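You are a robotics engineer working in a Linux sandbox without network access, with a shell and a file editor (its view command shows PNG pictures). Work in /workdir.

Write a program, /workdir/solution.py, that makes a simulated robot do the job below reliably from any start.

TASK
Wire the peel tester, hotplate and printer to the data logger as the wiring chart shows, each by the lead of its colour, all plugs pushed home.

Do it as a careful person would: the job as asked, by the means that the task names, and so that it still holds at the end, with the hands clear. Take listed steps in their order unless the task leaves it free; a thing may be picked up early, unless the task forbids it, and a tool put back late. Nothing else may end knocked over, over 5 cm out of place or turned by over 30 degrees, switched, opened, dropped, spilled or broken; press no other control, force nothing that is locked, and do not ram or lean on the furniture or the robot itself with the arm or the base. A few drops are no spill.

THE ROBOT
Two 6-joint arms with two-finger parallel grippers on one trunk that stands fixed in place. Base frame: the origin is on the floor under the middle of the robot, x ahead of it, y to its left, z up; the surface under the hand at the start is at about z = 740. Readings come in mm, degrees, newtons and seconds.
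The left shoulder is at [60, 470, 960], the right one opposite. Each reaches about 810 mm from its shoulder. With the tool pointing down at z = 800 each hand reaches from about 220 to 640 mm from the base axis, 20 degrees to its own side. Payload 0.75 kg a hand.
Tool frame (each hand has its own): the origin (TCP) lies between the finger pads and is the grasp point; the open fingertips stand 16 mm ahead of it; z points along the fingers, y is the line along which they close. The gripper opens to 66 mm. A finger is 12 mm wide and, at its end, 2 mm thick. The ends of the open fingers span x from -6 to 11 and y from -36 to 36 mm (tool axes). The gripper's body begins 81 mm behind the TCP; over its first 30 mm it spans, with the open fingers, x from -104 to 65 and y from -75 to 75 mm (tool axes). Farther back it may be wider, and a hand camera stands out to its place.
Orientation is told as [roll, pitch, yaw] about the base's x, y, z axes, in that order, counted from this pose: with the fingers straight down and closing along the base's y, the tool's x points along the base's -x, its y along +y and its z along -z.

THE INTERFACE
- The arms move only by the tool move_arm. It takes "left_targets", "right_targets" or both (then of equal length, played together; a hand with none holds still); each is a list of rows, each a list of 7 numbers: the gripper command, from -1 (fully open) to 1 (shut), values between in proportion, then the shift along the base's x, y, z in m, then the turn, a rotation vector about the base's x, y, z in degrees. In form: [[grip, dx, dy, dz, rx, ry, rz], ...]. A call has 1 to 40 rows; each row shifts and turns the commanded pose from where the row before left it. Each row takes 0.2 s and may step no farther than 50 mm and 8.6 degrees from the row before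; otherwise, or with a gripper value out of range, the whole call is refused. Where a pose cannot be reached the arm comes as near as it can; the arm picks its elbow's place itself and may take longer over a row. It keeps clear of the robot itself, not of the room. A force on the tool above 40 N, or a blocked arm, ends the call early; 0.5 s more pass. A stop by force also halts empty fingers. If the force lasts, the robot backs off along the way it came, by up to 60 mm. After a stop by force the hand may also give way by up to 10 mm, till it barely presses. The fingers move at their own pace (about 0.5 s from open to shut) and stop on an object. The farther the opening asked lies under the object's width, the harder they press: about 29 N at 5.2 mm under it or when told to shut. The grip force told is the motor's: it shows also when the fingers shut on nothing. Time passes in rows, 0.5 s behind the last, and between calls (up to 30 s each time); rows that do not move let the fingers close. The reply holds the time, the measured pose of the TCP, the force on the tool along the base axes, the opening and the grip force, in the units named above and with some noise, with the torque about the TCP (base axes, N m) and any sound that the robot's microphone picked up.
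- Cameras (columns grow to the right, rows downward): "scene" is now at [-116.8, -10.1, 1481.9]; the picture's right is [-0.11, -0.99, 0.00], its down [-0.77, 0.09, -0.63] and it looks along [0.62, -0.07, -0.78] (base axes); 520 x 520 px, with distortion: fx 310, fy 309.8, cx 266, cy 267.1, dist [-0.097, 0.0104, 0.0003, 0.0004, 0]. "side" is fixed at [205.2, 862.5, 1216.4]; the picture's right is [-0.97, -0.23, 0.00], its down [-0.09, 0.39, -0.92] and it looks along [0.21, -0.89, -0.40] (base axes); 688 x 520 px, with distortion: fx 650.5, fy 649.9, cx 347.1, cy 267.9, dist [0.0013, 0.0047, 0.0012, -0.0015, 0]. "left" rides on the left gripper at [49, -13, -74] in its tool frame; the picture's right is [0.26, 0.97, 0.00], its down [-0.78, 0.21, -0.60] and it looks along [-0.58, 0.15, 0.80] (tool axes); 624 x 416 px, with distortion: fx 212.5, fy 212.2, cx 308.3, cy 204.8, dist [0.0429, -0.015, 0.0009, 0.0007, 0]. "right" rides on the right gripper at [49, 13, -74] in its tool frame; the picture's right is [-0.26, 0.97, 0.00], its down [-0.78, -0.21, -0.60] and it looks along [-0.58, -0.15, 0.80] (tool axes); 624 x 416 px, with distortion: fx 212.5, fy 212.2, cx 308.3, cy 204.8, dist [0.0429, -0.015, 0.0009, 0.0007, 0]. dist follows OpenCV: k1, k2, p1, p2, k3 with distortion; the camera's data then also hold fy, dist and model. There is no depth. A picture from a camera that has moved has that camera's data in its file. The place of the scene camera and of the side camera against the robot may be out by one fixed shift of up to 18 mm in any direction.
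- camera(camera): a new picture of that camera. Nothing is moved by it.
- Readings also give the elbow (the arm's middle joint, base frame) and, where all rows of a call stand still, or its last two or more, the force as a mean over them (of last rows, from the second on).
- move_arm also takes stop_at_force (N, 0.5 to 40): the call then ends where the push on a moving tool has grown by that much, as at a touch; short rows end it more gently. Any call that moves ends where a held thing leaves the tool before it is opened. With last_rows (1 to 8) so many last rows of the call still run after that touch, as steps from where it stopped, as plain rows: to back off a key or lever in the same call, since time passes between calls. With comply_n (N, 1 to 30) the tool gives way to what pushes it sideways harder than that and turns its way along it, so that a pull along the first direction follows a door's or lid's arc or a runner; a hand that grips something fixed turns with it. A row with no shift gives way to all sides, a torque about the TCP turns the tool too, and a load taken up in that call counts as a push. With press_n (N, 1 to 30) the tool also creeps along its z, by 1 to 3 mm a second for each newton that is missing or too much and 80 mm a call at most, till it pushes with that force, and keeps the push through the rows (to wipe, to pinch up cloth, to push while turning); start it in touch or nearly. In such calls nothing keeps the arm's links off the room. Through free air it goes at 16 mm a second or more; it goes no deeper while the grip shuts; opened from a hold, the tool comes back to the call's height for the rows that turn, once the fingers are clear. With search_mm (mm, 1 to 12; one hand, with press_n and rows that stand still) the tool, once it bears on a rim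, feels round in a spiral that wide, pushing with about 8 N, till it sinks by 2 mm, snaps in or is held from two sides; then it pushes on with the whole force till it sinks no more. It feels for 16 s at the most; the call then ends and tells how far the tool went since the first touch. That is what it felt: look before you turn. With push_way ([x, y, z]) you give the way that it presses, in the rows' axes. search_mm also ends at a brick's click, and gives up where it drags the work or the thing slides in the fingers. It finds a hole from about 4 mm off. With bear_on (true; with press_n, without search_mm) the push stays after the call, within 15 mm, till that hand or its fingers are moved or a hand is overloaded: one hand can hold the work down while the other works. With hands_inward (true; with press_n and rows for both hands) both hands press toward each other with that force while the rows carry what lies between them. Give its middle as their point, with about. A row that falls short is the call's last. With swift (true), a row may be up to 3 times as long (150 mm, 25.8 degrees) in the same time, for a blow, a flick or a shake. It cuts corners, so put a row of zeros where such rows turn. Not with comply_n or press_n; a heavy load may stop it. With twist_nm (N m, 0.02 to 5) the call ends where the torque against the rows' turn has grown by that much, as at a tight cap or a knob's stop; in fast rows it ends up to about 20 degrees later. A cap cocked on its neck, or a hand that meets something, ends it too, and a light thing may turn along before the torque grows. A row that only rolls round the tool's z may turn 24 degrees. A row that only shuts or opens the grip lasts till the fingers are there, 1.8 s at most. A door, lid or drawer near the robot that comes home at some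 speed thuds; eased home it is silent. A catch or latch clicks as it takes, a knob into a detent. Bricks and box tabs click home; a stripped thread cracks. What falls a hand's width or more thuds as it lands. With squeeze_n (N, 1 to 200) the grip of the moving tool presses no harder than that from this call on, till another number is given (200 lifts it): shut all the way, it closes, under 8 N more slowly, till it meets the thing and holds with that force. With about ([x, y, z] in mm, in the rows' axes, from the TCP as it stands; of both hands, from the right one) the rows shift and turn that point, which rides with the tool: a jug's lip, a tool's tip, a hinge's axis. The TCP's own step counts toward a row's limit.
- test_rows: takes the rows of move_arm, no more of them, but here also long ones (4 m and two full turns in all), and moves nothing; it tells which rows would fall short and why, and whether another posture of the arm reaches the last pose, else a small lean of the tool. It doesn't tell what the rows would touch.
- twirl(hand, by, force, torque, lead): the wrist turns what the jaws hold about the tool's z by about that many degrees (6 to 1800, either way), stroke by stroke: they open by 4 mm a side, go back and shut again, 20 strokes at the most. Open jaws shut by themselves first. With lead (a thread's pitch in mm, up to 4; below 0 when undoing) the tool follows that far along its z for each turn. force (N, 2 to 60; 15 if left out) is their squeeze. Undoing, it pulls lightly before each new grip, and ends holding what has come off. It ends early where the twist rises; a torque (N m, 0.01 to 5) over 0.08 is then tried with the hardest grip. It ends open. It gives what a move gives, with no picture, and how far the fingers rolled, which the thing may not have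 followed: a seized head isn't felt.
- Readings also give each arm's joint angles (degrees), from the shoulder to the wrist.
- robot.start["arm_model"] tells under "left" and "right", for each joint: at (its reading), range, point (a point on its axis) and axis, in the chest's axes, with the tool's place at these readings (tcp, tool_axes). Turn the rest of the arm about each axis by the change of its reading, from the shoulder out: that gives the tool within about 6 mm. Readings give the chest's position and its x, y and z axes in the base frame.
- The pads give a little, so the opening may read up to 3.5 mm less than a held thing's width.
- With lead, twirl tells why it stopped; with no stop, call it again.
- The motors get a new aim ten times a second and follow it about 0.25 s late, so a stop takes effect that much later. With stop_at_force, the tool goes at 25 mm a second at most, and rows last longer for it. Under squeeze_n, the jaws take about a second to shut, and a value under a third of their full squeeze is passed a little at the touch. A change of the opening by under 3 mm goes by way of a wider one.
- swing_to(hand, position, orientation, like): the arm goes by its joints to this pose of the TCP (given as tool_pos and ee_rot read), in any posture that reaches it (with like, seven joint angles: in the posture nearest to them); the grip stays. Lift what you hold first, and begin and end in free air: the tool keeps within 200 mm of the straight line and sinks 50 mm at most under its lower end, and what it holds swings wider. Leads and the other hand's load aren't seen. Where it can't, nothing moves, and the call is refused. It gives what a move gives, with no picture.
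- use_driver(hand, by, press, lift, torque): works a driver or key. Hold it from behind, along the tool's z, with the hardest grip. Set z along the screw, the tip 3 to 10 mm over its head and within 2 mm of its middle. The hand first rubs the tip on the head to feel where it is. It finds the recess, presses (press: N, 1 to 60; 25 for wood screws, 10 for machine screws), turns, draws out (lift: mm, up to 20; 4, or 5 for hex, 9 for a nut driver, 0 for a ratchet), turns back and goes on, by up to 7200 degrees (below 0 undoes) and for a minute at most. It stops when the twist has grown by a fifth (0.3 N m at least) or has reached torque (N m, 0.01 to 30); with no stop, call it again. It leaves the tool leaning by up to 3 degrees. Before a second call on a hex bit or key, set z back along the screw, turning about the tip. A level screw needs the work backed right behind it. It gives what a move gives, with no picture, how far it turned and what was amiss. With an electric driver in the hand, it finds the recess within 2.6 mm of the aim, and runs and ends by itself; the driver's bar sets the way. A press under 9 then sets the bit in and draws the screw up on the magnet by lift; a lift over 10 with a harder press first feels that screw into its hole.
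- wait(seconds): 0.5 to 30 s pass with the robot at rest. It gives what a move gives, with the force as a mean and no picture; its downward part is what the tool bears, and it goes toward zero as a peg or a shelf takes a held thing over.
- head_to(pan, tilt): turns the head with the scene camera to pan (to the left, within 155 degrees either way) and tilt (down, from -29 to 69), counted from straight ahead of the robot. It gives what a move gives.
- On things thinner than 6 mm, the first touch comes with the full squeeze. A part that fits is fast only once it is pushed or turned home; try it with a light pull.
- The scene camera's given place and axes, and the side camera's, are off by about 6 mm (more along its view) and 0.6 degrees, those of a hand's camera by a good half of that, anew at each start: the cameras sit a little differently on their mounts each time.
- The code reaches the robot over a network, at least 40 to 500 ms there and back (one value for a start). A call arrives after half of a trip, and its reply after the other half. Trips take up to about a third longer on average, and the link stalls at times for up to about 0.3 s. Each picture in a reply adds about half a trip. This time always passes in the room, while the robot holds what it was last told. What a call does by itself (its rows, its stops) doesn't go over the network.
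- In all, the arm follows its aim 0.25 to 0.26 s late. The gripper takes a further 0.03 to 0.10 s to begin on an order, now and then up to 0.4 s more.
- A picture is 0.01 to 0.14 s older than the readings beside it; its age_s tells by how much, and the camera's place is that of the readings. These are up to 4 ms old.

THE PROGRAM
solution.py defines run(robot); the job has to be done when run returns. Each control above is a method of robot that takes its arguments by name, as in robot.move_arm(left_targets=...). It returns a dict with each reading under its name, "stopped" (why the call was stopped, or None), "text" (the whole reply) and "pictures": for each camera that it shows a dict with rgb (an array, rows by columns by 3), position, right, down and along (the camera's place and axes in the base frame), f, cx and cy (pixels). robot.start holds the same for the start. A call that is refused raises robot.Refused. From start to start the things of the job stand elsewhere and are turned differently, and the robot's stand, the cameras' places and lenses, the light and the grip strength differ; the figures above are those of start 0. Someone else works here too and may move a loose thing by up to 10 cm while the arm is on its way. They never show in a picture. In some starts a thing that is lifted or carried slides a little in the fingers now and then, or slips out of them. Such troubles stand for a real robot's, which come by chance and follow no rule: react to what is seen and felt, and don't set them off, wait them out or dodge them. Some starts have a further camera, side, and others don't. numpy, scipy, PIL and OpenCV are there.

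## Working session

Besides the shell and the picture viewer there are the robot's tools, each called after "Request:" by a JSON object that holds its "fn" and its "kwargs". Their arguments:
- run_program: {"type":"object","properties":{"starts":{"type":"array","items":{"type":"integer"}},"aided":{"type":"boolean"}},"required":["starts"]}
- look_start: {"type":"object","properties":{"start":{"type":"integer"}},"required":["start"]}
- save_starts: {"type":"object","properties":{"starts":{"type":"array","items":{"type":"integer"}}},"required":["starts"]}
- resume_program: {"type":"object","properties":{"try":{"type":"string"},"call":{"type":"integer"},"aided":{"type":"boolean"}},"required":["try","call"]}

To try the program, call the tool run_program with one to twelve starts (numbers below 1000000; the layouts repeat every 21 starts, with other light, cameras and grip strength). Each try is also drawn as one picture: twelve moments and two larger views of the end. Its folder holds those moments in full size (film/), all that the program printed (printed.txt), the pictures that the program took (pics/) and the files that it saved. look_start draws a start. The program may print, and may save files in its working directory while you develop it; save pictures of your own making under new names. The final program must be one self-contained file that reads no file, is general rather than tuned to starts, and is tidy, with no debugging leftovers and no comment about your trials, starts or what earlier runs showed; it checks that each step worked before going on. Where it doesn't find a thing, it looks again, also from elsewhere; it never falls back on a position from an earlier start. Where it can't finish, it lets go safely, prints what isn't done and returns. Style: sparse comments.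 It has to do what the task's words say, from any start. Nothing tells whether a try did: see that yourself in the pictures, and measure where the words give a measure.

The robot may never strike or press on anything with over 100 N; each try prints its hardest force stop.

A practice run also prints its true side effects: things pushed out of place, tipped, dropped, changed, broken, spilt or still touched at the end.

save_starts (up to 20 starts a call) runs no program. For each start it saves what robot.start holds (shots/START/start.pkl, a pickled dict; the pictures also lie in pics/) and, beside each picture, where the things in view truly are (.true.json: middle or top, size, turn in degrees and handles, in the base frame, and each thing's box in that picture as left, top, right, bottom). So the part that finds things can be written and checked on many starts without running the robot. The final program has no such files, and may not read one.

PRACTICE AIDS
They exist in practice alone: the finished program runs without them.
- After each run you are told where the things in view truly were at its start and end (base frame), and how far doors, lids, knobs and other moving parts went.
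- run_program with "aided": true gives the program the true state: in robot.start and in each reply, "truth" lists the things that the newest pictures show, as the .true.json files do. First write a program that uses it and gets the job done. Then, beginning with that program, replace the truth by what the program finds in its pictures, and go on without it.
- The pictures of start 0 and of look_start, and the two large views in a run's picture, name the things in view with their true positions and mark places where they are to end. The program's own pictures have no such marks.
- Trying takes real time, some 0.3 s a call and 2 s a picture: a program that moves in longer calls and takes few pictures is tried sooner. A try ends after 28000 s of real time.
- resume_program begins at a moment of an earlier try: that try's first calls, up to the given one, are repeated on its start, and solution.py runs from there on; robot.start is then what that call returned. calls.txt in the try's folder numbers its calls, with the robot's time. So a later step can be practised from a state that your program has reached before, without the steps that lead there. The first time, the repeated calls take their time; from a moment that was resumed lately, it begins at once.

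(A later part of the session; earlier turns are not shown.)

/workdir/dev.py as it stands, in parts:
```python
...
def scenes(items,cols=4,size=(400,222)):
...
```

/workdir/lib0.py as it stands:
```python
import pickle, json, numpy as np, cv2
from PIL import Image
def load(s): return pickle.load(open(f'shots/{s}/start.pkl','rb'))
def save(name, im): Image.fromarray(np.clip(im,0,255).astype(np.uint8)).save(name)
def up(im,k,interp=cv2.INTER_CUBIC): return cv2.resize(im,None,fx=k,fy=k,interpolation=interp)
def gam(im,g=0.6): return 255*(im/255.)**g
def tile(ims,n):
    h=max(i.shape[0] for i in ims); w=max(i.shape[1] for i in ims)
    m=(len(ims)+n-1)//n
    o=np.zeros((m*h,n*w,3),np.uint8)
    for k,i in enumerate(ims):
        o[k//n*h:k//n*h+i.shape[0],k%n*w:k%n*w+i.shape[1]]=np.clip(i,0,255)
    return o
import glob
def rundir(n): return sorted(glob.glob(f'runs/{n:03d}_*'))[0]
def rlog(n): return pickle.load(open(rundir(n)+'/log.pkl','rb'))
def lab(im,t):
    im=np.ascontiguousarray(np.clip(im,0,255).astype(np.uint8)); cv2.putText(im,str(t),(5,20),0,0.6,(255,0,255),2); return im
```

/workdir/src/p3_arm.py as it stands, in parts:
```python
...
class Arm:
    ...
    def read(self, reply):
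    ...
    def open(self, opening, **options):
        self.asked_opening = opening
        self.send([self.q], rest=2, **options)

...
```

```bash
cd /workdir && cat src/p4_plug.py src/p1_geom.py && sed -n 296,310p src/p6_job.py
```

```text
# ---------------------------------------------------------------- plugs

# A plug's frame: origin in the middle of its body, x toward its tip. Half sizes of the body and of the tip.
SHAPES = {'jack': ((13.4, 6, 6), (7, 1.75, 1.75)), 'barrel': ((13.8, 6.5, 6.5), (5, 2.75, 2.75)),
          'net': ((13.3, 7.5, 6), (6.5, 6, 4))}
# Span of hues and usual saturation.
COLOURS = {'red': (-22, 10, 0.6), 'orange': (11, 34, 0.68), 'yellow': (35, 75, 0.62), 'green': (105, 175, 0.4),
           'blue': (-165, -115, 0.62), 'black': None}
CORNERS = np.array(list(itertools.product((1, -1), repeat=3)), float)


@functools.lru_cache
def plug_parts(kind):
    """Point clouds of the rounded body, the strain relief and the tip."""
    body, tip = SHAPES[kind]
    ball = np.array([p for p in itertools.product((0, 0.5, 1), repeat=3) if max(p) == 1])
    ball /= norm(ball, axis=1)[:, None]
    ring = np.array([turn([a, 0, 0])[:, 1] for a in range(0, 360, 20)])
    return ((CORNERS[:, None] * (np.array(body) + 2.6 * (ball - 1))).reshape(-1, 3),
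            np.r_[4 * ring - [body[0], 0, 0], 3 * ring - [body[0] + 11, 0, 0]],
            CORNERS * tip + [body[0] + tip[0], 0, 0])


def table_grid(row, step, height=0.):
    """Points over the table in front of the row of instruments."""
    x, y = np.meshgrid(np.arange(-330, 20, step), np.arange(-620, 620, step), indexing='ij')
    return row @ np.stack([x, y, np.full(x.shape, TABLE + height - row.p[2])], -1)


def balanced(view, row):
    """The picture in units of the table's grey."""
    uv = view.project(table_grid(row, 6)[7:-5])
    seen = view.at(uv)[view.at(uv, view.free) > 0.99]
    if len(seen) < 100:
        seen = view.rgb[view.free > 0]
    return view.rgb / (np.median(seen, axis=0) + 1).astype(np.float32)


def strands(view, row, grid):
    """How surely something thin lies over each point of the grid."""
    top = view.at(view.project(grid), balanced(view, row))
    bare = cv2.medianBlur(np.clip(100 * top, 0, 255).astype(np.uint8), 31) / 100
    return np.clip(5 * np.abs(top - bare).max(2) - 0.6, 0, 1)


def tint(rgb, colour):
    """How surely each pixel shows the colour, from 0 to about 1, and a measure of it that mixes linearly."""
    light = rgb.max(-1)
    r, g, b = np.moveaxis(rgb, -1, 0)
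    x, y = r - (g + b) / 2, 0.866 * (g - b)
    saturation = np.hypot(x, y) / (0.85 * light + 0.2)
    if colour == 'black':
        return np.clip(-np.log(0.85 * light + 0.1) - 2 * np.maximum(saturation - 0.12, 0), 0, 2), -light
    hue, (low, high, usual) = np.degrees(np.arctan2(y, x)), COLOURS[colour]
    way = turn([0, 0, (low + high) / 2])[:, 0].tolist()
    return np.clip(np.minimum(hue - low, high - hue) / 5 + 0.5, 0, 1) * saturation / usual, way[0] * x + way[1] * y


@functools.lru_cache
def plug_kernel(yaw):
    """Weights on a 2 mm grid that answer to a plug's body, bare beside and ahead, with its lead behind."""
    grid = np.stack(np.meshgrid(*[2. * np.arange(-20, 21)] * 2, indexing='ij'), -1) @ turn([0, 0, yaw])[:2, :2]
    kernel = np.zeros((41, 41))
    for weight, x, y, half_x, half_y in ((1, 0, 0, 11, 5.5), (-0.7, 0, 15, 13, 3), (-0.3, 21, 0, 3, 6),
                                         (0.3, -25, 0, 8, 2.5), (-0.3, -25, 12, 8, 3)):
        patch = np.clip((half_x - abs(grid[..., 0] - x)) / 2 + 0.5, 0, 1) * np.clip(
            (half_y - abs(abs(grid[..., 1]) - y)) / 2 + 0.5, 0, 1)
        kernel += weight * patch / patch.sum()
    return kernel.astype(np.float32)


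def spot_plugs(view, row, count):
    """Scores and frames of what looks most like plugs on the table."""
    grid = table_grid(row, 2, 7)
    uv = view.project(grid)
    free = (view.at(uv, view.free) > 0.99) & (norm(grid - view.pose.p, axis=2) < view.range)
    image = cv2.morphologyEx(np.minimum(view.at(uv, view.signal), 1.2), cv2.MORPH_TOPHAT, np.ones((1, 125), np.uint8))
    yaws = range(0, 360, 15)
    scores = np.array([cv2.filter2D(image, -1, plug_kernel(yaw), borderType=cv2.BORDER_REPLICATE) for yaw in yaws])
    best = scores.max(0) * cv2.erode(free.astype(np.uint8), np.ones((7, 7), np.uint8))
    best[-14:] = 0
    found = []
    for _ in range(count):
        _, top, _, (j, i) = cv2.minMaxLoc(best)
        if top < 0.2:
            break
        yaw = yaws[scores[:, i, j].argmax()]
        cv2.ellipse(best, (j, i), (5, 17), -yaw, 0, 360, 0, -1)
        found.append((top, level(grid[i, j], heading(row.R[:, 0]) + yaw)))
    return found


def outline(view, frame, kind):
    """Points of the plug that lie on its outline in this view, their pixels and the outward normals."""
    to_camera = view.pose.inv() @ frame
    parts = plug_parts(kind)
    flat = [view.pixels(to_camera @ part).astype(np.float32) for part in parts]
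    rims = [cv2.convexHull(uv, returnPoints=False).ravel() for uv in flat]
    tip_in_front = to_camera.inv().p[0] > SHAPES[kind][0][0]
    spacing = cv2.arcLength(flat[0][rims[0]], True) / 90 + 1e-3
    found = []
    for k, others in ((0, (1, 2) if tip_in_front else (1,)), (1, (0,))):
        loop = np.r_[rims[k], rims[k][0]]
        run = np.r_[0, np.cumsum(norm(np.diff(flat[k][loop], axis=0), axis=1))]
        spots = np.linspace(0, run[-1], int(np.clip(run[-1] / spacing, 8, 90)), endpoint=False)
        points = np.array([np.interp(spots, run, axis) for axis in parts[k][loop].T]).T
        uv = view.pixels(to_camera @ points)
        along = np.roll(uv, -1, 0) - np.roll(uv, 1, 0)
        normals = along[:, ::-1] * [1, -1] / (norm(along, axis=1)[:, None] + 1e-9)
        keep = np.ones(len(uv), bool) if k == 0 else points[:, 0] > parts[1][:, 0].min() + 1
        for other in others:
            keep &= [cv2.pointPolygonTest(flat[other][rims[other]], tuple(p), True) < -1.5 for p in uv]
        found.append((points[keep], uv[keep], normals[keep]))
    return [np.concatenate(x) for x in zip(*found)]


def lead_side(view, frame, shifts=0.):
    """How much more of the colour shows behind the plug than ahead of it."""
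    line = np.outer(np.arange(21, 30, 2), [1, 0, 0])
    behind, ahead = (view.at(view.project(frame @ (k * line)) + shifts, view.signal) for k in (-1, 1))
    return (np.minimum(behind, 0.8) - np.minimum(ahead, 0.8)).mean(-1)


def match_plug(view, frames, kind, reach):
    """Slides each frame's outline over the picture. Gives the frame, moved in its plane, that fits best."""
    best = (-np.inf, frames[0])
    shifts = np.stack(np.meshgrid(*[np.arange(-reach, reach + 1, 1.5)] * 2), -1).reshape(-1, 1, 2)
    for frame in frames:
        _, uv, normals = outline(view, frame, kind)
        if len(uv) < 20:
            continue
        uv, normals = uv[::2] + shifts, normals[::2]
        fall = view.at(uv - 1.8 * normals, view.signal) - view.at(uv + 1.8 * normals, view.signal)
        score = (np.clip(fall, -0.3, 0.6) * (view.at(uv, view.free) > 0.99)).mean(1)
        score += 0.15 * lead_side(view, frame, shifts)
        if score.max() > best[0]:
            slopes = (view.slopes(view.pose.inv() @ frame.p) @ view.pose.R.T @ frame.R)[:, :2]
            best = (score.max(), frame @ Pose([*np.linalg.lstsq(slopes, shifts[score.argmax(), 0], rcond=0.1)[0], 0]))
    return best[1]


def edges(view, frame, kind, reach):
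    """Looks for the plug's edge across its outline. Gives points, normals, edge pixels and the share found."""
    points, uv, normals = outline(view, frame, kind)
    if len(points) < 20:
        return points[:0], normals[:0], uv[:0], 0.
    steps = np.arange(-reach - 2.5, reach + 2.6, 0.5)
    profile = view.at(uv[:, None] + steps[:, None] * normals[:, None], view.signal)
    fall = (profile[:, :-2] - profile[:, 2:])[:, 3:-3]
    contrast = profile[:, :-8] - profile[:, 8:]
    offsets = steps[4:-4]
    merit = fall * np.clip(contrast / (profile[:, :-8] + 0.05) / 0.6, 0, 1) * (1 - 0.5 * (offsets / reach) ** 2)
    peaks = fall[:, 1:-1] >= np.maximum(fall[:, :-2], fall[:, 2:])
    rows, best = np.arange(len(uv)), 1 + (merit[:, 1:-1] * peaks).argmax(1)
    before, peak, after = (fall[rows, best + k] for k in (-1, 0, 1))
    offset = offsets[best] + 0.25 * np.clip((after - before) / np.maximum(2 * peak - before - after, 1e-3), -1, 1)
    good = (contrast[rows, best] > 0.18) & peaks[rows, best - 1]
    for _ in range(2):
        mix = view.at(uv[:, None] + (offset[:, None] + np.linspace(-2, 2, 9))[..., None] * normals[:, None], view.linear)
        inside, outside = mix[:, 0], mix[:, -1]
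        offset += np.clip(4.5 * (mix.mean(1) - (inside + outside) / 2) / np.maximum(inside - outside, 0.03), -0.7, 0.7)
    pixels = uv + offset[:, None] * normals
    good &= view.at(pixels, view.free) > 0.99
    return points[good], normals[good], pixels[good], np.mean(good & (np.abs(offset) < 1.2))


class Plug:
    """Where a plug is thought to be: its frame, the covariance of a nudge of it, and how much outline fitted."""

    def __init__(self, kind, frame, cover, share=0.):
        self.kind, self.frame, self.share = kind, frame, share
        self.cover = np.diag(np.square(cover, dtype=float)) if np.ndim(cover) == 1 else cover

    def loosened(self, spread):
        return Plug(self.kind, self.frame, self.cover + np.diag(np.square(spread)), self.share)

    def seen_from(self, pose):
        return Plug(self.kind, pose.inv() @ self.frame, self.cover, self.share)

    def drawn_to(self, frame, spread):
        """Takes in that the plug lies at frame, within spread."""
        gain = self.cover @ np.linalg.inv(self.cover + np.diag(np.square(spread)))
        return Plug(self.kind, self.frame.nudged(gain @ self.frame.nudge_to(frame)), self.cover - gain @ self.cover,
                    self.share)

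    def fitted(self, view, reaches=(5, 3, 2), start=None):
        """Takes in the outline in this view, which may be blurred outward all round."""
        frame, prior = start or self.frame, np.eye(7) / 0.6 ** 2
        prior[:6, :6] = np.linalg.inv(self.cover)
        for reach in reaches:
            points, normals, pixels, _ = edges(view, frame, self.kind, reach)
            if len(points) < 12:
                return Plug(self.kind, self.frame, self.cover)
            blur = 0.
            for scale in (reach, reach / 2, reach / 3):
                to_camera = view.pose.inv() @ frame
                c = to_camera @ points
                miss = ((pixels - view.pixels(c)) * normals).sum(1) - blur
                J = np.c_[(normals[:, None] @ view.slopes(c) @ to_camera.R @ motion_slopes(points))[:, 0], np.ones(len(c))]
                JW = J.T / (1 + (miss / scale) ** 2 / 2) ** 2 / view.doubt ** 2
                step = np.linalg.solve(JW @ J + prior, JW @ miss + prior @ np.r_[frame.nudge_to(self.frame), -blur])
                frame, blur = frame.nudged(step[:6]), blur + step[6]
        share = min(1, view.doubt * edges(view, frame, self.kind, 2)[3])
        return Plug(self.kind, frame, np.linalg.inv(JW @ J + prior)[:6, :6], share)


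def lying(frame, kind):
    return level([*frame.p[:2], TABLE + SHAPES[kind][0][2]], heading(frame.R[:, 0]))


def loose_plugs(view, row, kind):
    """What may be plugs on the table in a near view, best first."""
    plugs = []
    for _, guess in spot_plugs(view, row, 5):
        guess = lying(guess, kind)
        guesses = [guess.nudged([0, 0, 0, 0, 0, a + b]) for a in (0, 180) for b in (-24, -12, 0, 12, 24)]
        guess = match_plug(view, guesses, kind, 15)
        plug = Plug(kind, guess, [10, 10, 2.5, 8, 6, 15]).fitted(view)
        if lead_side(view, plug.frame) > 0.15 and filling(view, plug) > 0.5:
            plugs.append(plug)
    plugs.sort(key=lambda plug: -plug.share)
    return [plug for i, plug in enumerate(plugs) if all(norm(plug.frame.p - other.frame.p) > 11 for other in plugs[:i])]


def lattice(*axes):
    return np.stack(np.meshgrid(*axes, indexing='ij'), -1).reshape(-1, 3).astype(float)


def filling(view, plug):
    """The share of the plug's body that shows its colour."""
    uv = view.project(plug.frame @ lattice(range(-11, 12, 2), (-3.5, 0, 3.5), (-3, 0, 3)))
    return np.mean(view.at(uv, view.signal) > 0.4)


def trace_lead(view, plug):
    """Level frames along the lead behind the plug, each pointing toward the plug."""
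    frame = lying(plug.frame @ Pose([-20, 0, 0]), 'jack')
    ahead, frames = lattice(range(-20, -3, 2), (0, -6, 6), (-3,)), [frame]
    for _ in range(18):
        options = [frame.nudged([0, 0, 0, 0, 0, a]) for a in range(-20, 21, 4)]
        uv = view.project(np.array([option @ ahead for option in options]))
        signal = (np.minimum(view.at(uv, view.signal), 1) * view.at(uv, view.free)).reshape(len(options), -1, 3)
        scores = signal.mean(1) @ [1, -0.5, -0.5]
        if scores.max() < 0.15:
            break
        frame = options[scores.argmax()] @ Pose([-8, 0, 0])
        frames.append(frame)
    return frames
"""Wires the peel tester, hotplate and printer to the data logger. Units: mm and degrees."""
import collections
import contextlib
import copy
import functools
import itertools

import cv2
import numpy as np
from scipy.optimize import linear_sum_assignment
from scipy.spatial.transform import Rotation

HANDS = ('left', 'right')
SIDE = {'left': 1, 'right': -1}
TABLE = 740.
UP = np.array([0., 0., 1.])
TOOL_DOWN = np.diag([-1., 1., -1.])
norm = np.linalg.norm


# ---------------------------------------------------------------- geometry

def turn(vector):
    return cv2.Rodrigues(np.radians(np.asarray(vector, float)))[0]


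def turn_of(R):
    return np.degrees(Rotation.from_matrix(R).as_rotvec())


def wrap(angle):
    return (angle + 180) % 360 - 180


def heading(v):
    return np.degrees(np.arctan2(v[1], v[0]))


def skew(v):
    return np.array([[0, -v[2], v[1]], [v[2], 0, -v[0]], [-v[1], v[0], 0]])


class Pose:
    def __init__(self, p=(0, 0, 0), R=None):
        self.p = np.array(p, float)
        self.R = np.eye(3) if R is None else R

    def __matmul__(self, other):
        if isinstance(other, Pose):
            return Pose(self.p + self.R @ other.p, self.R @ other.R)
        return np.asarray(other, float) @ self.R.T + self.p

    def inv(self):
        return Pose(-self.R.T @ self.p, self.R.T)

    def shifted(self, d):
        return Pose(self.p + d, self.R)

    def nudged(self, x):
        """The pose after a shift and a turn, both in its own axes."""
        return self @ Pose(x[:3], turn(x[3:]))

    def nudge_to(self, other):
        d = self.inv() @ other
        return np.r_[d.p, turn_of(d.R)]

    def toward(self, other, t):
        return self.nudged(t * self.nudge_to(other))


def level(p, yaw):
    return Pose(p, turn([0, 0, yaw]))


def tool_pose(p, yaw=0., tilt=0., lean=0.):
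    """Fingers down and ahead by tilt, the wrist to the left by lean; the hand's camera looks along yaw."""
    return Pose(p, turn([0, 0, yaw]) @ turn([-lean, 0, 0]) @ turn([0, -tilt, 0]) @ TOOL_DOWN)


class View:
    """A picture with its lens and place."""

    def __init__(self, pic, reach=260.):
        self.range = reach
        self.rgb = np.asarray(pic['rgb'])[..., :3].astype(np.float32)
        axes = np.array([pic['right'], pic['down'], pic['along']], float).T
        self.pose = Pose(pic['position'], Rotation.from_matrix(axes).as_matrix())
        self.f = np.array([pic['f'], pic.get('fy', pic['f'])], float)
        self.centre = np.array([pic['cx'], pic['cy']], float)
        self.dist = np.array(pic.get('dist', np.zeros(5)), float)
        self.free = np.ones(self.rgb.shape[:2], np.float32)

    def pixels(self, c):
        z = np.maximum(c[..., 2], 1e-2)
        x, y = c[..., 0] / z, c[..., 1] / z
        r2 = np.minimum(x * x + y * y, 3.5)
        k1, k2, p1, p2, k3 = self.dist[:5]
        g = 1 + r2 * (k1 + r2 * (k2 + r2 * k3))
        bent = np.stack([x * g + 2 * p1 * x * y + p2 * (r2 + 2 * x * x),
                         y * g + 2 * p2 * x * y + p1 * (r2 + 2 * y * y)], -1)
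        return np.where(c[..., 2:] > 1, np.clip(bent * self.f + self.centre, -3e3, 3e3), -3e3)

    def project(self, points):
        return self.pixels(self.pose.inv() @ points)

    def slopes(self, c):
        """Pixel change per mm, for points given in the camera's axes."""
        return np.stack([self.pixels(c + d) - self.pixels(c - d) for d in 0.5 * np.eye(3)], -1)

    def hide(self, points, rim=3):
        """Marks the hull of the points as not free."""
        uv = self.project(points)
        uv = uv[uv[:, 0] > -3e3]
        if len(uv) > 2:
            hull = cv2.convexHull(np.rint(uv).astype(np.int32))
            cv2.fillConvexPoly(self.free, hull, 0)
            cv2.polylines(self.free, [hull], True, 0, 2 * rim + 1)

    def at(self, uv, image=None):
        uv = np.asarray(uv, np.float32)
        flat = uv.reshape(-1, uv.shape[-2], 2)
        image = self.rgb if image is None else image
        out = cv2.remap(image, flat[..., 0], flat[..., 1], cv2.INTER_LINEAR)
        return out.reshape(uv.shape[:-1] + image.shape[2:])


def motion_slopes(points):
    """Change of points per unit of a nudge of the frame that they are fixed in."""
    spin = np.radians(np.cross(np.eye(3), points[:, None])).transpose(0, 2, 1)
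    return np.concatenate([np.broadcast_to(np.eye(3), spin.shape), spin], 2)


class Chain:
    """Kinematics of one arm."""

    def __init__(self, start, hand):
        model = start['arm_model'][hand]
        self.used = [i for i, a in enumerate(model['axis']) if norm(a) > 0.5]
        chest = Pose(start['chest position'], np.array(start['chest axes'], float).T)
        self.q0 = np.array(model['at'], float)[self.used]
        self.limits = np.array(model['range'], float)[self.used]
        self.points = chest @ np.array(model['point'])[self.used]
        axes = np.array(model['axis'])[self.used] @ chest.R.T
        self.axes = axes / norm(axes, axis=1)[:, None]
        self.tool = chest @ Pose(model['tcp'], Rotation.from_matrix(np.array(model['tool_axes']).T).as_matrix())

    def forward(self, q):
        """The tool's pose and its slopes against the joints, in base axes."""
        R, t, axes, points = np.eye(3), np.zeros(3), [], []
        for a, p, d in zip(self.axes, self.points, q - self.q0):
            axes.append(R @ a)
            points.append(R @ p + t)
            Q = turn(a * d)
            t, R = t + R @ (p - Q @ p), R @ Q
        tool = Pose(t, R) @ self.tool
        axes = np.array(axes)
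        return tool, np.vstack([np.radians(np.cross(axes, tool.p - np.array(points))).T, axes.T])

    def inverse(self, goal, q):
        """The joints near q that reach goal, and by how much they miss it."""
        q = np.array(q, float)
        for _ in range(25):
            tool, J = self.forward(q)
            miss = np.r_[goal.p - tool.p, 3 * np.degrees(cv2.Rodrigues(goal.R @ tool.R.T)[0].ravel())]
            if norm(miss) < 0.03:
                break
            J[3:] *= 3
            step = np.linalg.solve(J.T @ J + 2e-3 * np.eye(6), J.T @ miss)
            q += step * min(1, 20 / np.abs(step).max())
        return q, norm(miss)

        """The view in the tool's axes, for a plug of that colour between the fingers."""
        view = self.coloured(view, colour)
        if colour != 'black':
            view.free[:] = 1
        view.pose = arm.mount
        return view

    def release(self, arm):
        arm.held = None
        arm.open(arm.opening + 11)
        back = arm.pose.shifted(-25 * arm.pose.R[:, 2])
        arm.go(back, back.shifted(25 * UP), step=13, margin=-20, rest=0)

    def clear_spots(self, arm, frame, lead, stretch):
        """Places for the held plug with the tool's poses there: clear, near its socket and with the lead trailing."""
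```

```bash
cd /workdir && cat src/dev_rec.py e7.py build.py dev.py lg st.py ed.py; ls
```

```text
# ---- development harness
import pickle, sys, types, time, io, traceback
np.set_printoptions(precision=2, suppress=True, linewidth=220)
_log = []
CAP = 1300
_rec = None
def note(*a):
    _log.append('[%s] ' % (_rec.n if _rec else '') + ' '.join(('%.2f' % x if isinstance(x, float) else str(x)) for x in a).replace('  ', ' '))
    if _rec is None: print(_log[-1])
def _register():
    m = types.ModuleType('sol'); sys.modules['sol'] = m
    for k, v in list(globals().items()):
        if isinstance(v, type) and v.__module__ in (globals().get('__name__'), 'builtins', 'sol') and k[0].isupper():
            try: v.__module__ = 'sol'; setattr(m, k, v)
            except TypeError: pass
class _P(pickle.Pickler):
    def persistent_id(s, o):
        if isinstance(o, Recorder): return 'robot'
        if isinstance(o, Panel): return 'panel:' + o.name
def _loads(path, robot):
    _register()
    class U(pickle.Unpickler):
        def persistent_load(s, i): return robot if i == 'robot' else Panel(i[6:])
    return U(open(path, 'rb')).load()
def checkpoint(state, tag=''):
    if _rec is None: return
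    _register(); note('checkpoint', tag)
    with open('ck_%d.pkl' % _rec.n, 'wb') as f: _P(f).dump(state)
    _rec.dump()
class Recorder:
    def __init__(s, robot, n=0):
        global _rec
        _rec = s
        s._r = robot; s.calls = {}; s.start = robot.start; s.Refused = robot.Refused; s.n = n; s.truth = robot.start.get('truth'); s.t0 = time.time()
    def __getattr__(s, name):
        if name.startswith('_'): raise AttributeError(name)
        def call(**kw):
            s.n += 1; t = time.time()
            if s.n > CAP: raise RuntimeError('cap')
            r = getattr(s._r, name)(**kw)
            e = {k: v for k, v in r.items() if k != 'pictures'}
            e['pictures'] = {c: {k: v for k, v in p.items() if k != 'rgb'} for c, p in (r.get('pictures') or {}).items()}
            if r.get('truth') is not None: s.truth = r['truth']
            s.calls[s.n] = (name, kw, e, time.time() - t)
            return r
        return call
    def dump(s):
        pickle.dump(s.calls, open('calls.pkl', 'wb')); open('log.txt', 'w').write('\n'.join(_log) + '\n')
def harness(robot, main, resume=None):
    r = Recorder(robot, resume[1] if resume else 0)
    try:
        if resume: main(r, _loads('/workdir/runs/%s/ck_%d.pkl' % resume, r))
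        else: main(r)
    except Exception:
        note(traceback.format_exc()); print(traceback.format_exc()[-700:])
    finally:
        note('wall', time.time() - r.t0, 'in calls', sum(c[3] for c in r.calls.values())); r.dump()
def main(robot, job=None):
    if job is None:
        job = Job(robot)
        job.find_instruments()
        job.leads = job.order([Lead(*lead) for lead in job.read_wiring()])
        note([(l.colour, l.labels) for l in job.leads])
        for n, f in job.frames.items(): note(n, f.p, heading(f.R[:, 0]))
    job.plugged = set(job.plugged); job.obstacles['room'] = (Pose(), ROOM)
    for a in job.arms.values(): a.pops = getattr(a, 'pops', 0)
    if not hasattr(job, 'scene_error'): job.scene_error = Pose(); job.register_scene()
    job.wire_all(job.leads)
    job.overview()
    print('missing', [l for l in SOCKETS if l not in job.plugged])
import sys,glob,re
parts=[open(f).read() for f in sorted(glob.glob('src/p*.py'))]
if sys.argv[1]=='final':
    txt=''.join(parts)
    txt=''.join(l for l in txt.splitlines(True) if not l.rstrip().endswith('#dbg'))
else:
    txt=''.join(parts)+open('src/dev_rec.py').read()+'\n'+open(sys.argv[1]).read()
    if len(sys.argv)>2: txt+="\nRESUME=(%r,%d)\n"%(sys.argv[2],int(sys.argv[3]))
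    else: txt+="\nRESUME=None\n"
    txt+="def run(robot): harness(robot, main, RESUME)\n"
compile(txt,'solution.py','exec')
open('solution.py','w').write(txt)
print(len(txt.splitlines()),'lines')
import glob,os
os.environ['OMP_NUM_THREADS']='1'; os.environ['OPENBLAS_NUM_THREADS']='1'
from lib0 import *
for _f in sorted(glob.glob('src/p*.py'))+['src/dev_rec.py']: exec(compile(open(_f).read(),_f,'exec'))
class Run:
    def __init__(s,name):
        s.dir=sorted(glob.glob(f'runs/{name}*'))[0]; s.calls=pickle.load(open(s.dir+'/calls.pkl','rb'))
        s.cks=sorted(int(f.split('_')[-1][:-4]) for f in glob.glob(s.dir+'/ck_*.pkl')); s.first=min(s.calls)
    def pic(s,n):
        (c,p),=s.calls[n][2]['pictures'].items()
        fs=sorted((f for f in glob.glob(s.dir+'/pics/*.png') if '/000_' not in f),key=lambda f:int(os.path.basename(f).split('_')[0])); ps=s.pics(); f=fs[ps.index(n)+len(fs)-len(ps)]; assert c in f
        return dict(p,rgb=np.array(Image.open(f))[...,:3])
    def pics(s,cam=None): return [n for n,c in s.calls.items() if c[0]=='camera' and (cam is None or c[1]['camera'] in cam)]
    def ck(s,n=None): return _loads(f'{s.dir}/ck_{s.cks[-1] if n is None else n}.pkl',s)
    def camera(s,camera): return {'pictures':{camera:s.pic(s.at)}}
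    def view(s,n,rig):
        h=s.calls[n][1]['camera']
        if h not in HANDS: return View(s.pic(n))
        a=rig.arms[h]; m=[k for k in s.calls if k<n and h+'_tool_pos' in s.calls[k][2]]
        if m: a.read(s.calls[max(m)][2])
        s.at=n; a.robot=s; return a.look()
def moves(run,a,b):
    r=Run(run)
    for k in range(a,b+1):
        c=r.calls[k]
        if c[0]!='move_arm': print(k,c[0],c[1]); continue
        h=[h for h in HANDS if h+'_targets' in c[1]][0]; rows=np.array(c[1][h+'_targets']); e=c[2]
        print(k,h[0],len(rows),'g%.2f'%rows[0,0],(rows.sum(0)[1:4]*1000).round(),'->',np.round(e[h+'_tool_pos']),np.round(e[h+'_ee_rot']),'F',np.round(e[h+'_contact_force']),'q',np.round(e[h+'_joint angles'])[[0,1,3,4,5,6]],e[h+'_opening'],e.get('heard') or '',str(e['stopped'] or '')[10:90])
def show(run,ns,cols=3,size=(480,320)):
    r=Run(run); ims=[]
    for n in ns:
        im=r.pic(n)['rgb']
        if r.calls[n][1]['camera']=='scene':
            v=View(r.pic(n)); c=np.rint(v.project(np.array([420.,0,750]))).astype(int); im=im[max(0,c[1]-110):c[1]+110,max(0,c[0]-165):c[0]+165]
        ims.append(lab(cv2.resize(im,size,interpolation=cv2.INTER_CUBIC if im.shape[1]<size[0] else cv2.INTER_AREA),n))
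    save('v/a.png',tile(ims,cols))
def span(run,a,b,**k): show(run,[n for n in Run(run).pics() if a<=n<=b],**k)
def scenes(items,cols=4,size=(400,222)):
    ims=[]
    for run,ns in items:
        r=Run(run); S=r.pics(('scene',))
        for n in ns:
            n=min(S,key=lambda k:abs(k-n)); p=r.pic(n); im=p['rgb']; c=np.rint(View(p).project(np.array([370.,0,750]))).astype(int)
            im=cv2.getRectSubPix(im,(324,180),(float(c[0]),float(c[1]-12))); g=110/np.median(im[80:130]); im=np.clip(im*g,0,255).astype(np.uint8)
            ims.append(lab(cv2.resize(im,size,interpolation=cv2.INTER_CUBIC),'%s %d'%(run[-4:],n)))
    save('v/a.png',tile(ims,cols))
def story(run,a=0,b=99999):
    import re
    out=[];cur=None
    for l in open(Run(run).dir+'/log.txt'):
        m=re.match(r'\[(\d+)\] +(\S+) ?(.*)',l)
        if not m or not a<=int(m[1])<=b: continue
        n,k,t=m.groups(); w=t.split()
        if k=='checkpoint' and w and w[0] not in('insert',): out.append('| %s %s'%(n,w[0][:3]))
        elif k=='way': out.append(w[0][0]+('' if w[1]!='None' else '>'))
        elif k=='pinch': out.append('pinch%s/%s'%(w[0],w[2][:-1]))
        elif k=='put': out.append('put')
        elif k=='push':
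            ok='True' in w[:5]
            if ok: i=w.index('True'); out.append('IN:'+''.join(w[1:i-1])+('' if w[i-1]=='0' else '(%s)'%w[i-1]))
        elif k=='TROUBLE': out.append('T:'+'_'.join(x for x in w if x not in('the','is','in','of'))[:26])
        elif k in('missing','tip','defer','haul'): out.append(k+' '+t[:40])
    print(' '.join(out))
def pushes(pat):
    import re
    out=[]
    for f in sorted(glob.glob('runs/%s*/log.txt'%pat)):
        for l in open(f):
            m=re.search(r'push (\w+) ([A-Z]+(?: \d)?) (\d) (True|False) \[(.*?)\] \[(.*?)\] (\S+) (\S+)',l)
            if m: out.append((m[1],m[2],int(m[3]),m[4]=='True',np.array(m[5].split(),float),np.array(m[6].split(),float),float(m[7]),float(m[8]),f[5:17]))
    return out
#!/bin/bash
# usage: lg run [grep -v pattern]
d=$(ls -d runs/$1* | tail -1); grep -v "sight\|survey\|discover${2:+\\|$2}" $d/log.txt | sed 's/array(//g; s/np.float64(//g; s/\])/]/g; s/  */ /g' | cut -c1-230
exec(open('/workdir/dev.py').read())
import glob
for d in sorted(glob.glob('runs/%s*'%sys.argv[1])):
    print(d[5:],end=' '); story(d[5:],0,int(sys.argv[2]) if len(sys.argv)>2 else 900)
def sub(f,a,b,n=1):
    f='src/'+[x for x in __import__('os').listdir('src') if x.startswith(f)][0]
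    s=open(f).read(); assert s.count(a)>=1,(f,a); open(f,'w').write(s.replace(a,b) if n==0 else s.replace(a,b,n))
def between(f,a,b,new):
    f='src/'+[x for x in __import__('os').listdir('src') if x.startswith(f)][0]
    s=open(f).read(); i=s.index(a); j=s.index(b,i+1) if b else len(s); open(f,'w').write(s[:i]+new+s[j:])
base.py
bd1.py
bd2.py
body.pkl
bp.py
bp2.py
bp3.py
bp4.py
bp5.py
build.py
bx.py
cal1.py
calib0.pkl
calib21.pkl
cam.py
ch1.py
ch2.py
db1.py
db2.py
dev.py
devp.py
e1.py
e10.py
e11.py
e2.py
e3.py
e4.py
e5.py
e6.py
e7.py
e8.py
e9.py
ed.py
edit1.py
edit2.py
edit3.py
edit4.py
edit5.py
edit6.py
edit7.py
edit8.py
ex1.py
ex2.py
ex3.py
exl.py
fg1.py
fg2.py
fr1.py
fr2.py
fr3.py
fr4.py
init.pkl
kin.py
lg
lib0.py
panels0.pkl
panels1.pkl
pics
plugviews.pkl
ps1.py
runs
shots
sl1.py
socks.pkl
solution.py
src
src_v1
src_v2
src_v3
src_v4
st.py
st1.py
start0
t1.py
t10.py
t2.py
t3.py
t4.py
t5.py
t6.py
t7.py
t8.py
t9.py
tr1.py
tr2.py
v
```

```bash
cd /workdir && python3 st.py 024 1300 | cut -c1-1500; cat src/p2_panel.py | head -40
```

```text
024_start126 | 47 blu r> put | 61 blu r> put | 79 blu l pinch1/2.2 put | 97 blu l IN:CH1 | 136 blu l pinch0/5.5 put | 154 blu l IN:TRAVEL | 185 ora r IN:OUT2 | 215 ora r IN:HEATER | 244 gre r IN:NET | 277 gre r IN:DATA | 313 yel l T:CH_3_out_reach put | 336 yel l IN:CH3 | 369 yel N> T:something_way_fingers | 382 yel N> pinch1/2.5 put | 399 yel r IN:PROBE(1) | 439 bla l IN:MOTOR | 470 bla l> put | 486 bla r IN:OUT1 | 515 red l IN:CH2 | 547 red l IN:LOAD | 578 che missing []
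024_start129 | 47 red l pinch2/2.7 put | 64 red l pinch0/4.5 put | 82 red l IN:CH2 | 111 red l IN:LOAD | 146 blu r> put | 164 blu r> T:something_way_fingers | 176 blu r> pinch2/2.9 put | 195 blu l T:CH_1_out_reach put | 215 blu l IN:CH1(1) | 258 blu l IN:TRAVEL(1) | 309 bla l T:no_black_plug_lies_there_n | 321 bla l pinch2/0.0 T:fingers_missed_black_lead | 344 bla l pinch1/4.9 put T:left_arm_was_stopped:_stop | 362 bla l pinch4/2.4 put | 380 bla l IN:MOTOR | 411 bla r IN:OUT1 | 447 ora r IN:OUT2 | 478 ora r IN:HEATER | 510 gre r pinch1/2.2 put | 528 gre r IN:NET | 561 gre r IN:DATA | 592 yel l IN:CH3(1) | 635 yel r IN:PROBE | 669 che missing []
024_start132 | 47 ora r IN:OUT2 | 77 ora r IN:HEATER | 107 yel l T:CH_3_out_reach put | 129 yel l IN:CH3 | 160 yel r IN:PROBE | 192 bla l IN:MOTOR | 224 bla l IN:OUT1 | 257 red l IN:CH2 | 289 red l IN:LOAD | 320 blu r> put | 337 blu r> put | 352 blu l IN:CH1 | 385 blu l pinch2/2.0 put | 404 blu l IN:TRAVEL | 438 gre r IN:NET | 471 gre r IN:DATA | 503 che missing []
024_start133 | 47 bla l put | 63 bla l T:black_plug_did_not_go_into put | 180 bla l pinch2/0.0 T:fingers_missed_black_lead | 195 bla l IN:OUT1(1) | 238 bla N> T:black_lead_out_reach | 253 bla N> T:black_lead_out_reach | 266 bla r> T:no_black_plug_lies_there_n | 279 bla l IN:MOTOR | 313 blu l T:something_way_fingers | 324 blu l T:CH_1_out_reach put | 343 blu l pinch2/2.8 put | 363 blu l IN:CH1(1) | 405 blu l IN:TRAVEL | 438 yel l IN:CH3 | 470 yel l> put | 485 yel r IN:PROBE | 520 ora r IN:HEATER | 552 ora r IN:OUT2 | 585 red l IN:CH2 | 616 red l IN:LOAD | 645 gre r IN:DATA | 677 gre r> put | 693 gre r> put | 709 gre r> put | 725 gre r> put | 741 gre r> put | 760 gre r> T:right_arm_has_no_way_there | 765 gre r> put | 780 gre r> T:no_green_plug_lies_there_n | 788 che missing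 ['NET'] | 811 gre r> put | 829 gre r> put | 845 gre l> put | 861 gre r> put | 879 gre r> put | 900 gre r> put | 916 gre l> put | 931 gre r> put | 949 gre l> put | 965 che missing ['NET'] | 989 gre r> put | 1004 gre r> put | 1023 gre r> put | 1040 gre r> put | 1057 gre r> put | 1076 gre r> put | 1095 gre r> put | 1111 gre r> put | 1128 gre r> put | 1144 che missing ['NET'] | 1168 gre r> put | 1186 gre r> put | 1203 gre r> put | 1221 gre r> put | 1240 gre l> put | 1256 gre r> put | 1271 gre r> put | 1286 gre l> put
024_start135 | 50 yel l pinch4/3.1 put | 68 yel l IN:CH3 | 103 yel l> T:no_yellow_plug_lies_there_ | 165 yel | 224 blu r> put | 240 blu l IN:CH1 | 274 blu r> put | 289 blu l IN:TRAVEL(1) | 330 bla l IN:MOTOR | 364 bla l> put | 380 bla r IN:OUT1 | 414 ora r IN:OUT2 | 450 ora r pinch5/2.8 put | 468 ora r IN:HEATER | 498 red l pinch5/3.0 put | 516 red l pinch4/2.6 put | 534 red l pinch3/2.8 put | 555 red l IN:CH2 | 588 red l IN:LOAD(4) | 660 gre r IN:NET | 692 gre r IN:DATA | 724 che missing ['PROBE'] | 749 yel l> T:no_yellow_plug_lies_there_ | 797 yel r T:no_yellow_plug_lies_there_ | 858 yel r T:no_yellow_plug_lies_there_ | 919 yel r T:no_yellow_plug_lies_there_ | 980 yel | 1038 che missing ['PROBE'] | 1062 yel r T:no_yellow_plug_lies_there_ | 1123 yel | 1181 che missing ['PROBE'] | 1205 yel r pinch2/2.1 put T:left_arm_was_stopped:_stop | 1275 yel r T:no_yellow_plug_lies_there_ | 1288 yel
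024_start137 | 47 bla l IN:MOTOR | 80 bla l> put | 97 bla r IN:OUT1 | 133 blu r> T:right_arm_has_no_way_there | 137 blu r> pinch9/3.4 put | 160 blu l pinch2/2.4 put | 182 blu r> put | 197 blu l put | 215 blu l IN:CH1(1) | 257 blu l put | 276 blu l IN:TRAVEL(1) | 318 ora r IN:OUT2 | 351 ora r IN:HEATER | 383 gre r IN:NET | 417 gre r IN:DATA | 449 yel l IN:CH3(4) | 526 yel l> put | 587 yel r IN:PROBE | 623 red l IN:CH2 | 655 red l IN:LOAD | 687 che missing []
024_start143 | 48 yel | 78 bla l IN:MOTOR | 113 bla l pinch1/2.1 put | 132 bla r IN:OUT1 | 162 blu r> put | 178 blu l IN:CH1(1) | 221 blu r> put | 237 blu l pinch3/0.0 T:fingers_missed_blue_lead | 254 blu l T:something_way_fingers | 269 blu l pinch11/2.5 T:left_arm_cannot_go_there | 285 blu l pinch11/2.9 T:right_arm_cannot_go_there | 300 blu l pinch7/2.4 T:left_arm_cannot_go_there | 315 blu l pinch4/4.3 put | 335 red l IN:CH2(3) | 408 red l pinch1/1.8 put T:left_arm_was_stopped:_stop | 428 red l IN:LOAD | 462 ora r IN:OUT2 | 494 ora r IN:HEATER | 524 gre r IN:NET | 559 gre r IN:DATA | 590 che missing ['TRAVEL', 'CH 3', 'PROBE'] | 609 yel | 640 blu l T:left_arm_has_no_way_there | 644 blu l pinch1/0.0 T:fingers_missed_blue_lead | 658 blu l pinch1/2.0 T:left_arm_cannot_go_there | 710 blu l pinch1/0.0 T:fingers_missed_blue_lead | 723 blu l pinch1/2.2 T:left_arm_cannot_go_there | 736 blu l IN:TRAVEL | 770 che missing ['CH 3', 'PROBE'] | 792 yel | 823 che missing ['CH 3', 'PROBE'] | 845 yel | 876 che missing ['CH 3', 'PROBE']
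024_start146 | 47 bla l IN:OUT1 | 80 bla l IN:MOTOR | 112 blu l pinch1/3.0 put | 132 blu l IN:CH1(1) | 175 blu l IN:TRAVEL | 208 ora r IN:HEATER | 241 ora r IN:OUT2 | 272 gre r IN:DATA | 303 gre r> put | 318 gre l> T:something_way_fingers | 330 gre l> put | 347 gre l> put | 363 gre l> put | 378 gre r IN:NET | 414 yel l pinch2/2.3 put | 431 yel l T:CH_3_out_reach put | 451 yel l IN:CH3 | 482 yel l> put | 498 yel r IN:PROBE | 530 red l IN:CH2 | 564 red l IN:LOAD | 596 che missing []

# ---------------------------------------------------------------- front panels

# Stroke font, 28 units high: advance width and polylines of each letter.
FONT = {
    'A': (29.6, '4.5,2.5 13,25 16.5,25 25,2.5|8,9.5 22,9.5'),
    'B': (29.6, '6,2.5 6,25.5 19,25.5 23.5,23 23,18 19,14.5 6,14.5|19,15 24.5,11 25,5 19,2 6,2.5'),
    'C': (29.6, '25,22.5 20.5,25.5 13,26 7,23 4.5,14 7,5.5 13.5,2 20.5,2.5 25,6'),
    'D': (29.6, '5.5,2.5 5.5,25.5 16,25.5 22.5,22.5 25.5,14 22.5,5.5 16.5,2.5 5.5,2.5'),
    'E': (27.3, '22.5,26 5.5,25.5 5.5,2.5 23,2|5.5,14 21,14'),
    'G': (31.9, '25.5,22.5 21,25.5 14,26.5 7,23 4,14 7,5 14,2 21,2 26.5,5.5 27,11.5 20,12.5'),
    'H': (29.6, '6,2.5 6,25.5|24,2.5 24,25.5|6,14.5 24,14.5'),
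    'I': (11.4, '5.5,2 5.5,26'),
    'L': (25.0, '6,25.5 5.5,2.5 21,2'),
    'M': (34.1, '5.5,3 6,25.5 8,25.5 17,3.5 26.5,25 28,25.5 28.5,3'),
    'N': (29.6, '5.5,2.5 5.5,25.5 7.5,25 21.5,3 24,2.5 24.5,25.5'),
    'O': (31.9, '14,26 7,23 4,14 7.5,4.5 16,1.5 24.5,4.5 28,14 25,23 18,26 14,26'),
    'P': (27.3, '6,2.5 5.5,25.5 18,25.5 22.5,22.5 23,16 18.5,12.5 5.5,12'),
    'R': (29.6, '5.5,2.5 5.5,25 18.5,25.5 24,22.5 24,17 19.5,12.5 5.5,13|17,12.5 24,2.5'),
    'S': (27.3, '22.5,24 18,26 9,25.5 5,21.5 7,17 21.5,12.5 24,7 18.5,2 9.5,2.5 5,5'),
    'T': (25.0, '3.5,25.5 21.5,25.5|12.5,25.5 12.5,2.5'),
    'U': (29.6, '5,25.5 5.5,8 8,3.5 15,2 21.5,4 24,8.5 24,25.5'),
    'V': (27.3, '4,25.5 13,2.5 14.5,2.5 23.5,25.5'),
    '1': (22.8, '5.5,23 11,25 12.5,25.5 12.5,2.5|5.5,2.5 18.5,2.5'),
    '2': (22.8, '4.5,23 9,26 15,25.5 18,21.5 16.5,16.5 6.5,7.5 4,3 18,2.5'),
    '3': (22.8, '4.5,23.5 8.5,26 15,25.5 18,21.5 15,15 10.5,14.5|15,14 19,7.5 15.5,2.5 8.5,2 4,5'),
    ' ': (11.4, ''),
}
KERNING = {'AT': -3, 'TA': -3, 'AV': -3, 'A ': -2.3, 'L ': -0.7, ' T': -0.7}

# A panel's frame: origin in its middle at socket height, x into it, z up; u = -y runs to the right.
# Plate width, foot of the red stripe, height of the labels, the name's place and size, and
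# for each socket its label, place, kind and letter size.
LOGGER = 'DATA LOGGER'
PANELS = {
    'PEEL TESTER': (248, 25.2, 17.15, (-22.3, 7.65),
                    [('LOAD', -40, 'jack', 8.0), ('TRAVEL', 20, 'jack', 5.75), ('MOTOR', 80, 'barrel', 6.1)]),
    LOGGER: (258, 30, 21.25, (-21.65, 7.45),
             [('CH 1', -105, 'jack', 9.53), ('CH 2', -63, 'jack', 9.53), ('CH 3', -21, 'jack', 9.53),
              ('OUT 1', 21, 'barrel', 7.73), ('OUT 2', 63, 'barrel', 7.73), ('NET', 105, 'net', 9.76)]),
```

```bash
cd /workdir && ls runs/024*/ | head -40; python3 -c "
exec(open('dev.py').read())
import glob
rs=[d[5:] for d in sorted(glob.glob('runs/024*'))]
print(rs)
scenes([(r,[0]) for r in rs],4,(400,222))
"
```

```text
runs/024_start126/:
calls.pkl
calls.txt
ck_113.pkl
ck_136.pkl
ck_154.pkl
ck_167.pkl
ck_185.pkl
ck_200.pkl
ck_215.pkl
ck_229.pkl
ck_244.pkl
ck_257.pkl
ck_277.pkl
ck_294.pkl
ck_313.pkl
ck_336.pkl
ck_350.pkl
ck_369.pkl
ck_382.pkl
ck_399.pkl
ck_414.pkl
ck_439.pkl
ck_453.pkl
ck_47.pkl
ck_470.pkl
ck_486.pkl
ck_500.pkl
ck_515.pkl
ck_528.pkl
ck_547.pkl
ck_560.pkl
ck_578.pkl
ck_61.pkl
ck_79.pkl
ck_97.pkl
film
film.png
log.txt
pics
['024_start126', '024_start129', '024_start132', '024_start133', '024_start135', '024_start137', '024_start143', '024_start146']
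```

View /workdir/v/a.png

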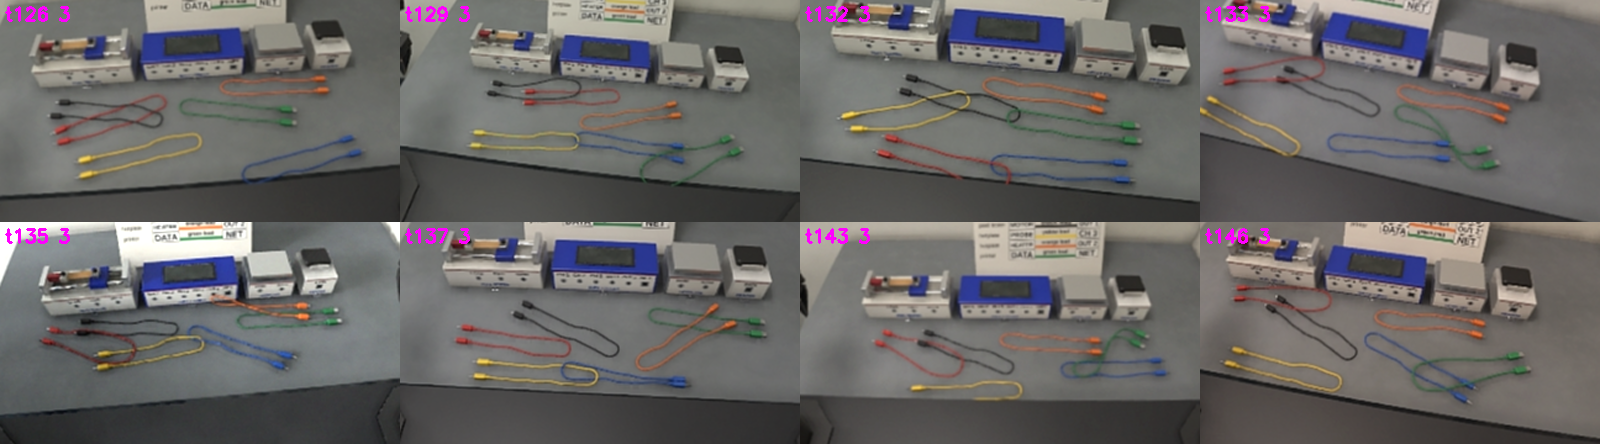

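```bash
cd /workdir && python3 -c "
exec(open('dev.py').read())
scenes([('024_start135',[50,69,104,166,225,750]),('024_start143',[223,238,255,270,286,301])],4,(400,222))
"; ./lg 024_start135 | awk -F'[][]' '$2>=50 && $2<=130' | head -40
```

```text
[50] [('yellow', ('CH 3', 'PROBE')), ('blue', ('CH 1', 'TRAVEL')), ('black', ('OUT 1', 'MOTOR')), ('orange', ('OUT 2', 'HEATER')), ('red', ('CH 2', 'LOAD')), ('green', ('NET', 'DATA'))]
[50] DATA LOGGER [535.51 -1.53 775.1 ] -0.43
[50] PEEL TESTER [537.4 288.67 775.32] -0.37
[50] HOTPLATE [ 534.81 -231.84 775.27] -0.49
[50] PRINTER [ 533.83 -376.89 775.3 ] -0.48
[50] order ['yellow', 'blue', 'black', 'orange', 'red', 'green']
[50] checkpoint yellow ['CH 3', 'PROBE']
[53] plugs [339. 244. 747.] [([341. , 243.1, 746.8], [-10., -5., 90.], 1), ([380.8, 244.5, 746.8], [ 0., 6., 88.], 1)]
[53] way left CH 3 [380.76 244.5 746.78] [ 0. -15. 0.]
[55] above [382.21 243.46 745.16] [ 0.17 0.29 -0. ] 1 1.00
[55] room 304 [0.03 0. ] 7 7
[57] drag [16. 11. 6. 7. 6. 9. 14. 26. 20. 12. 10. 11. 12. 13. 15. 15. 16. 17. 19.]
[62] down [ 0.43 0.81 -0.25] 20.00 0.00 [-1.4 0.6 1.5]
[63] pinch 4 0.00 3.10
[64] put down [265.67 20.48 747. ] 90.00 False
[68] checkpoint yellow ['CH 3', 'PROBE']
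[72] plugs [341. 216. 747.] [([342.3, 217.6, 747. ], [-11., -5., 85.], 1), ([341. , 230.2, 746.2], [ -1., 1., 111.], 0.3))]
[72] way left CH 3 [342.3 217.62 746.96] [ 6. -22. -1.]
[74] above [343.81 216.82 744.73] [-4.96 0.42 0.02] 1 1.00
[76] above [343.46 216.33 745.05] [-3.06 0.17 0. ] 1 1.00
[76] room 8 [0. 0.] 7 7
[79] down [ 0.61 -0.62 0.36] 26 1.12 [-3.3 3.5 6.1]
[83] hold 10.90 [-1.57 1.06 13.9 ] [-0.12 1.06 -0.17 0.21 0.09 -0.13] 0.90 1.00
[86] slip? [ 0.3 -0.81] [-0.59 0.35 -1.56] 0.90
[86] socket 7 [-0.17 0.08 -0.18]
[86] checkpoint insert CH 3
[100] shove 9 True 15.02 8.00 [-16.4 12.4 5.2]
[101] push left CH 3 0 True [-2.74 0.32 0.41] [13.21 0.53 -0.57] -21 58.66 10.80
[103] checkpoint yellow ['PROBE']
[107] plugs [330. 16. 747.] [([483.1, 51.2, 744.8], [ -1., 1., 165.], 0.31))]
[109] plugs [406. 36. 747.] []
[112] plugs [340. -24. 747.] []
[115] plugs [330. 16. 747.] []
[117] plugs [406. 36. 747.] [([503.1, -15.4, 744.3], [ -1., 1., 177.], 0.33))]
[120] plugs [340. -24. 747.] [([357.5, -3.8, 746.4], [ -2., 1., -34.], 0.08))]
[122] plugs [ 463. -481. 746.] []
[124] plugs [ 373. -480. 746.] []
[126] plugs [ 283. -479. 746.] []
[128] plugs [ 284. -319. 746.] []
[130] plugs [ 374. -320. 746.] []
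```

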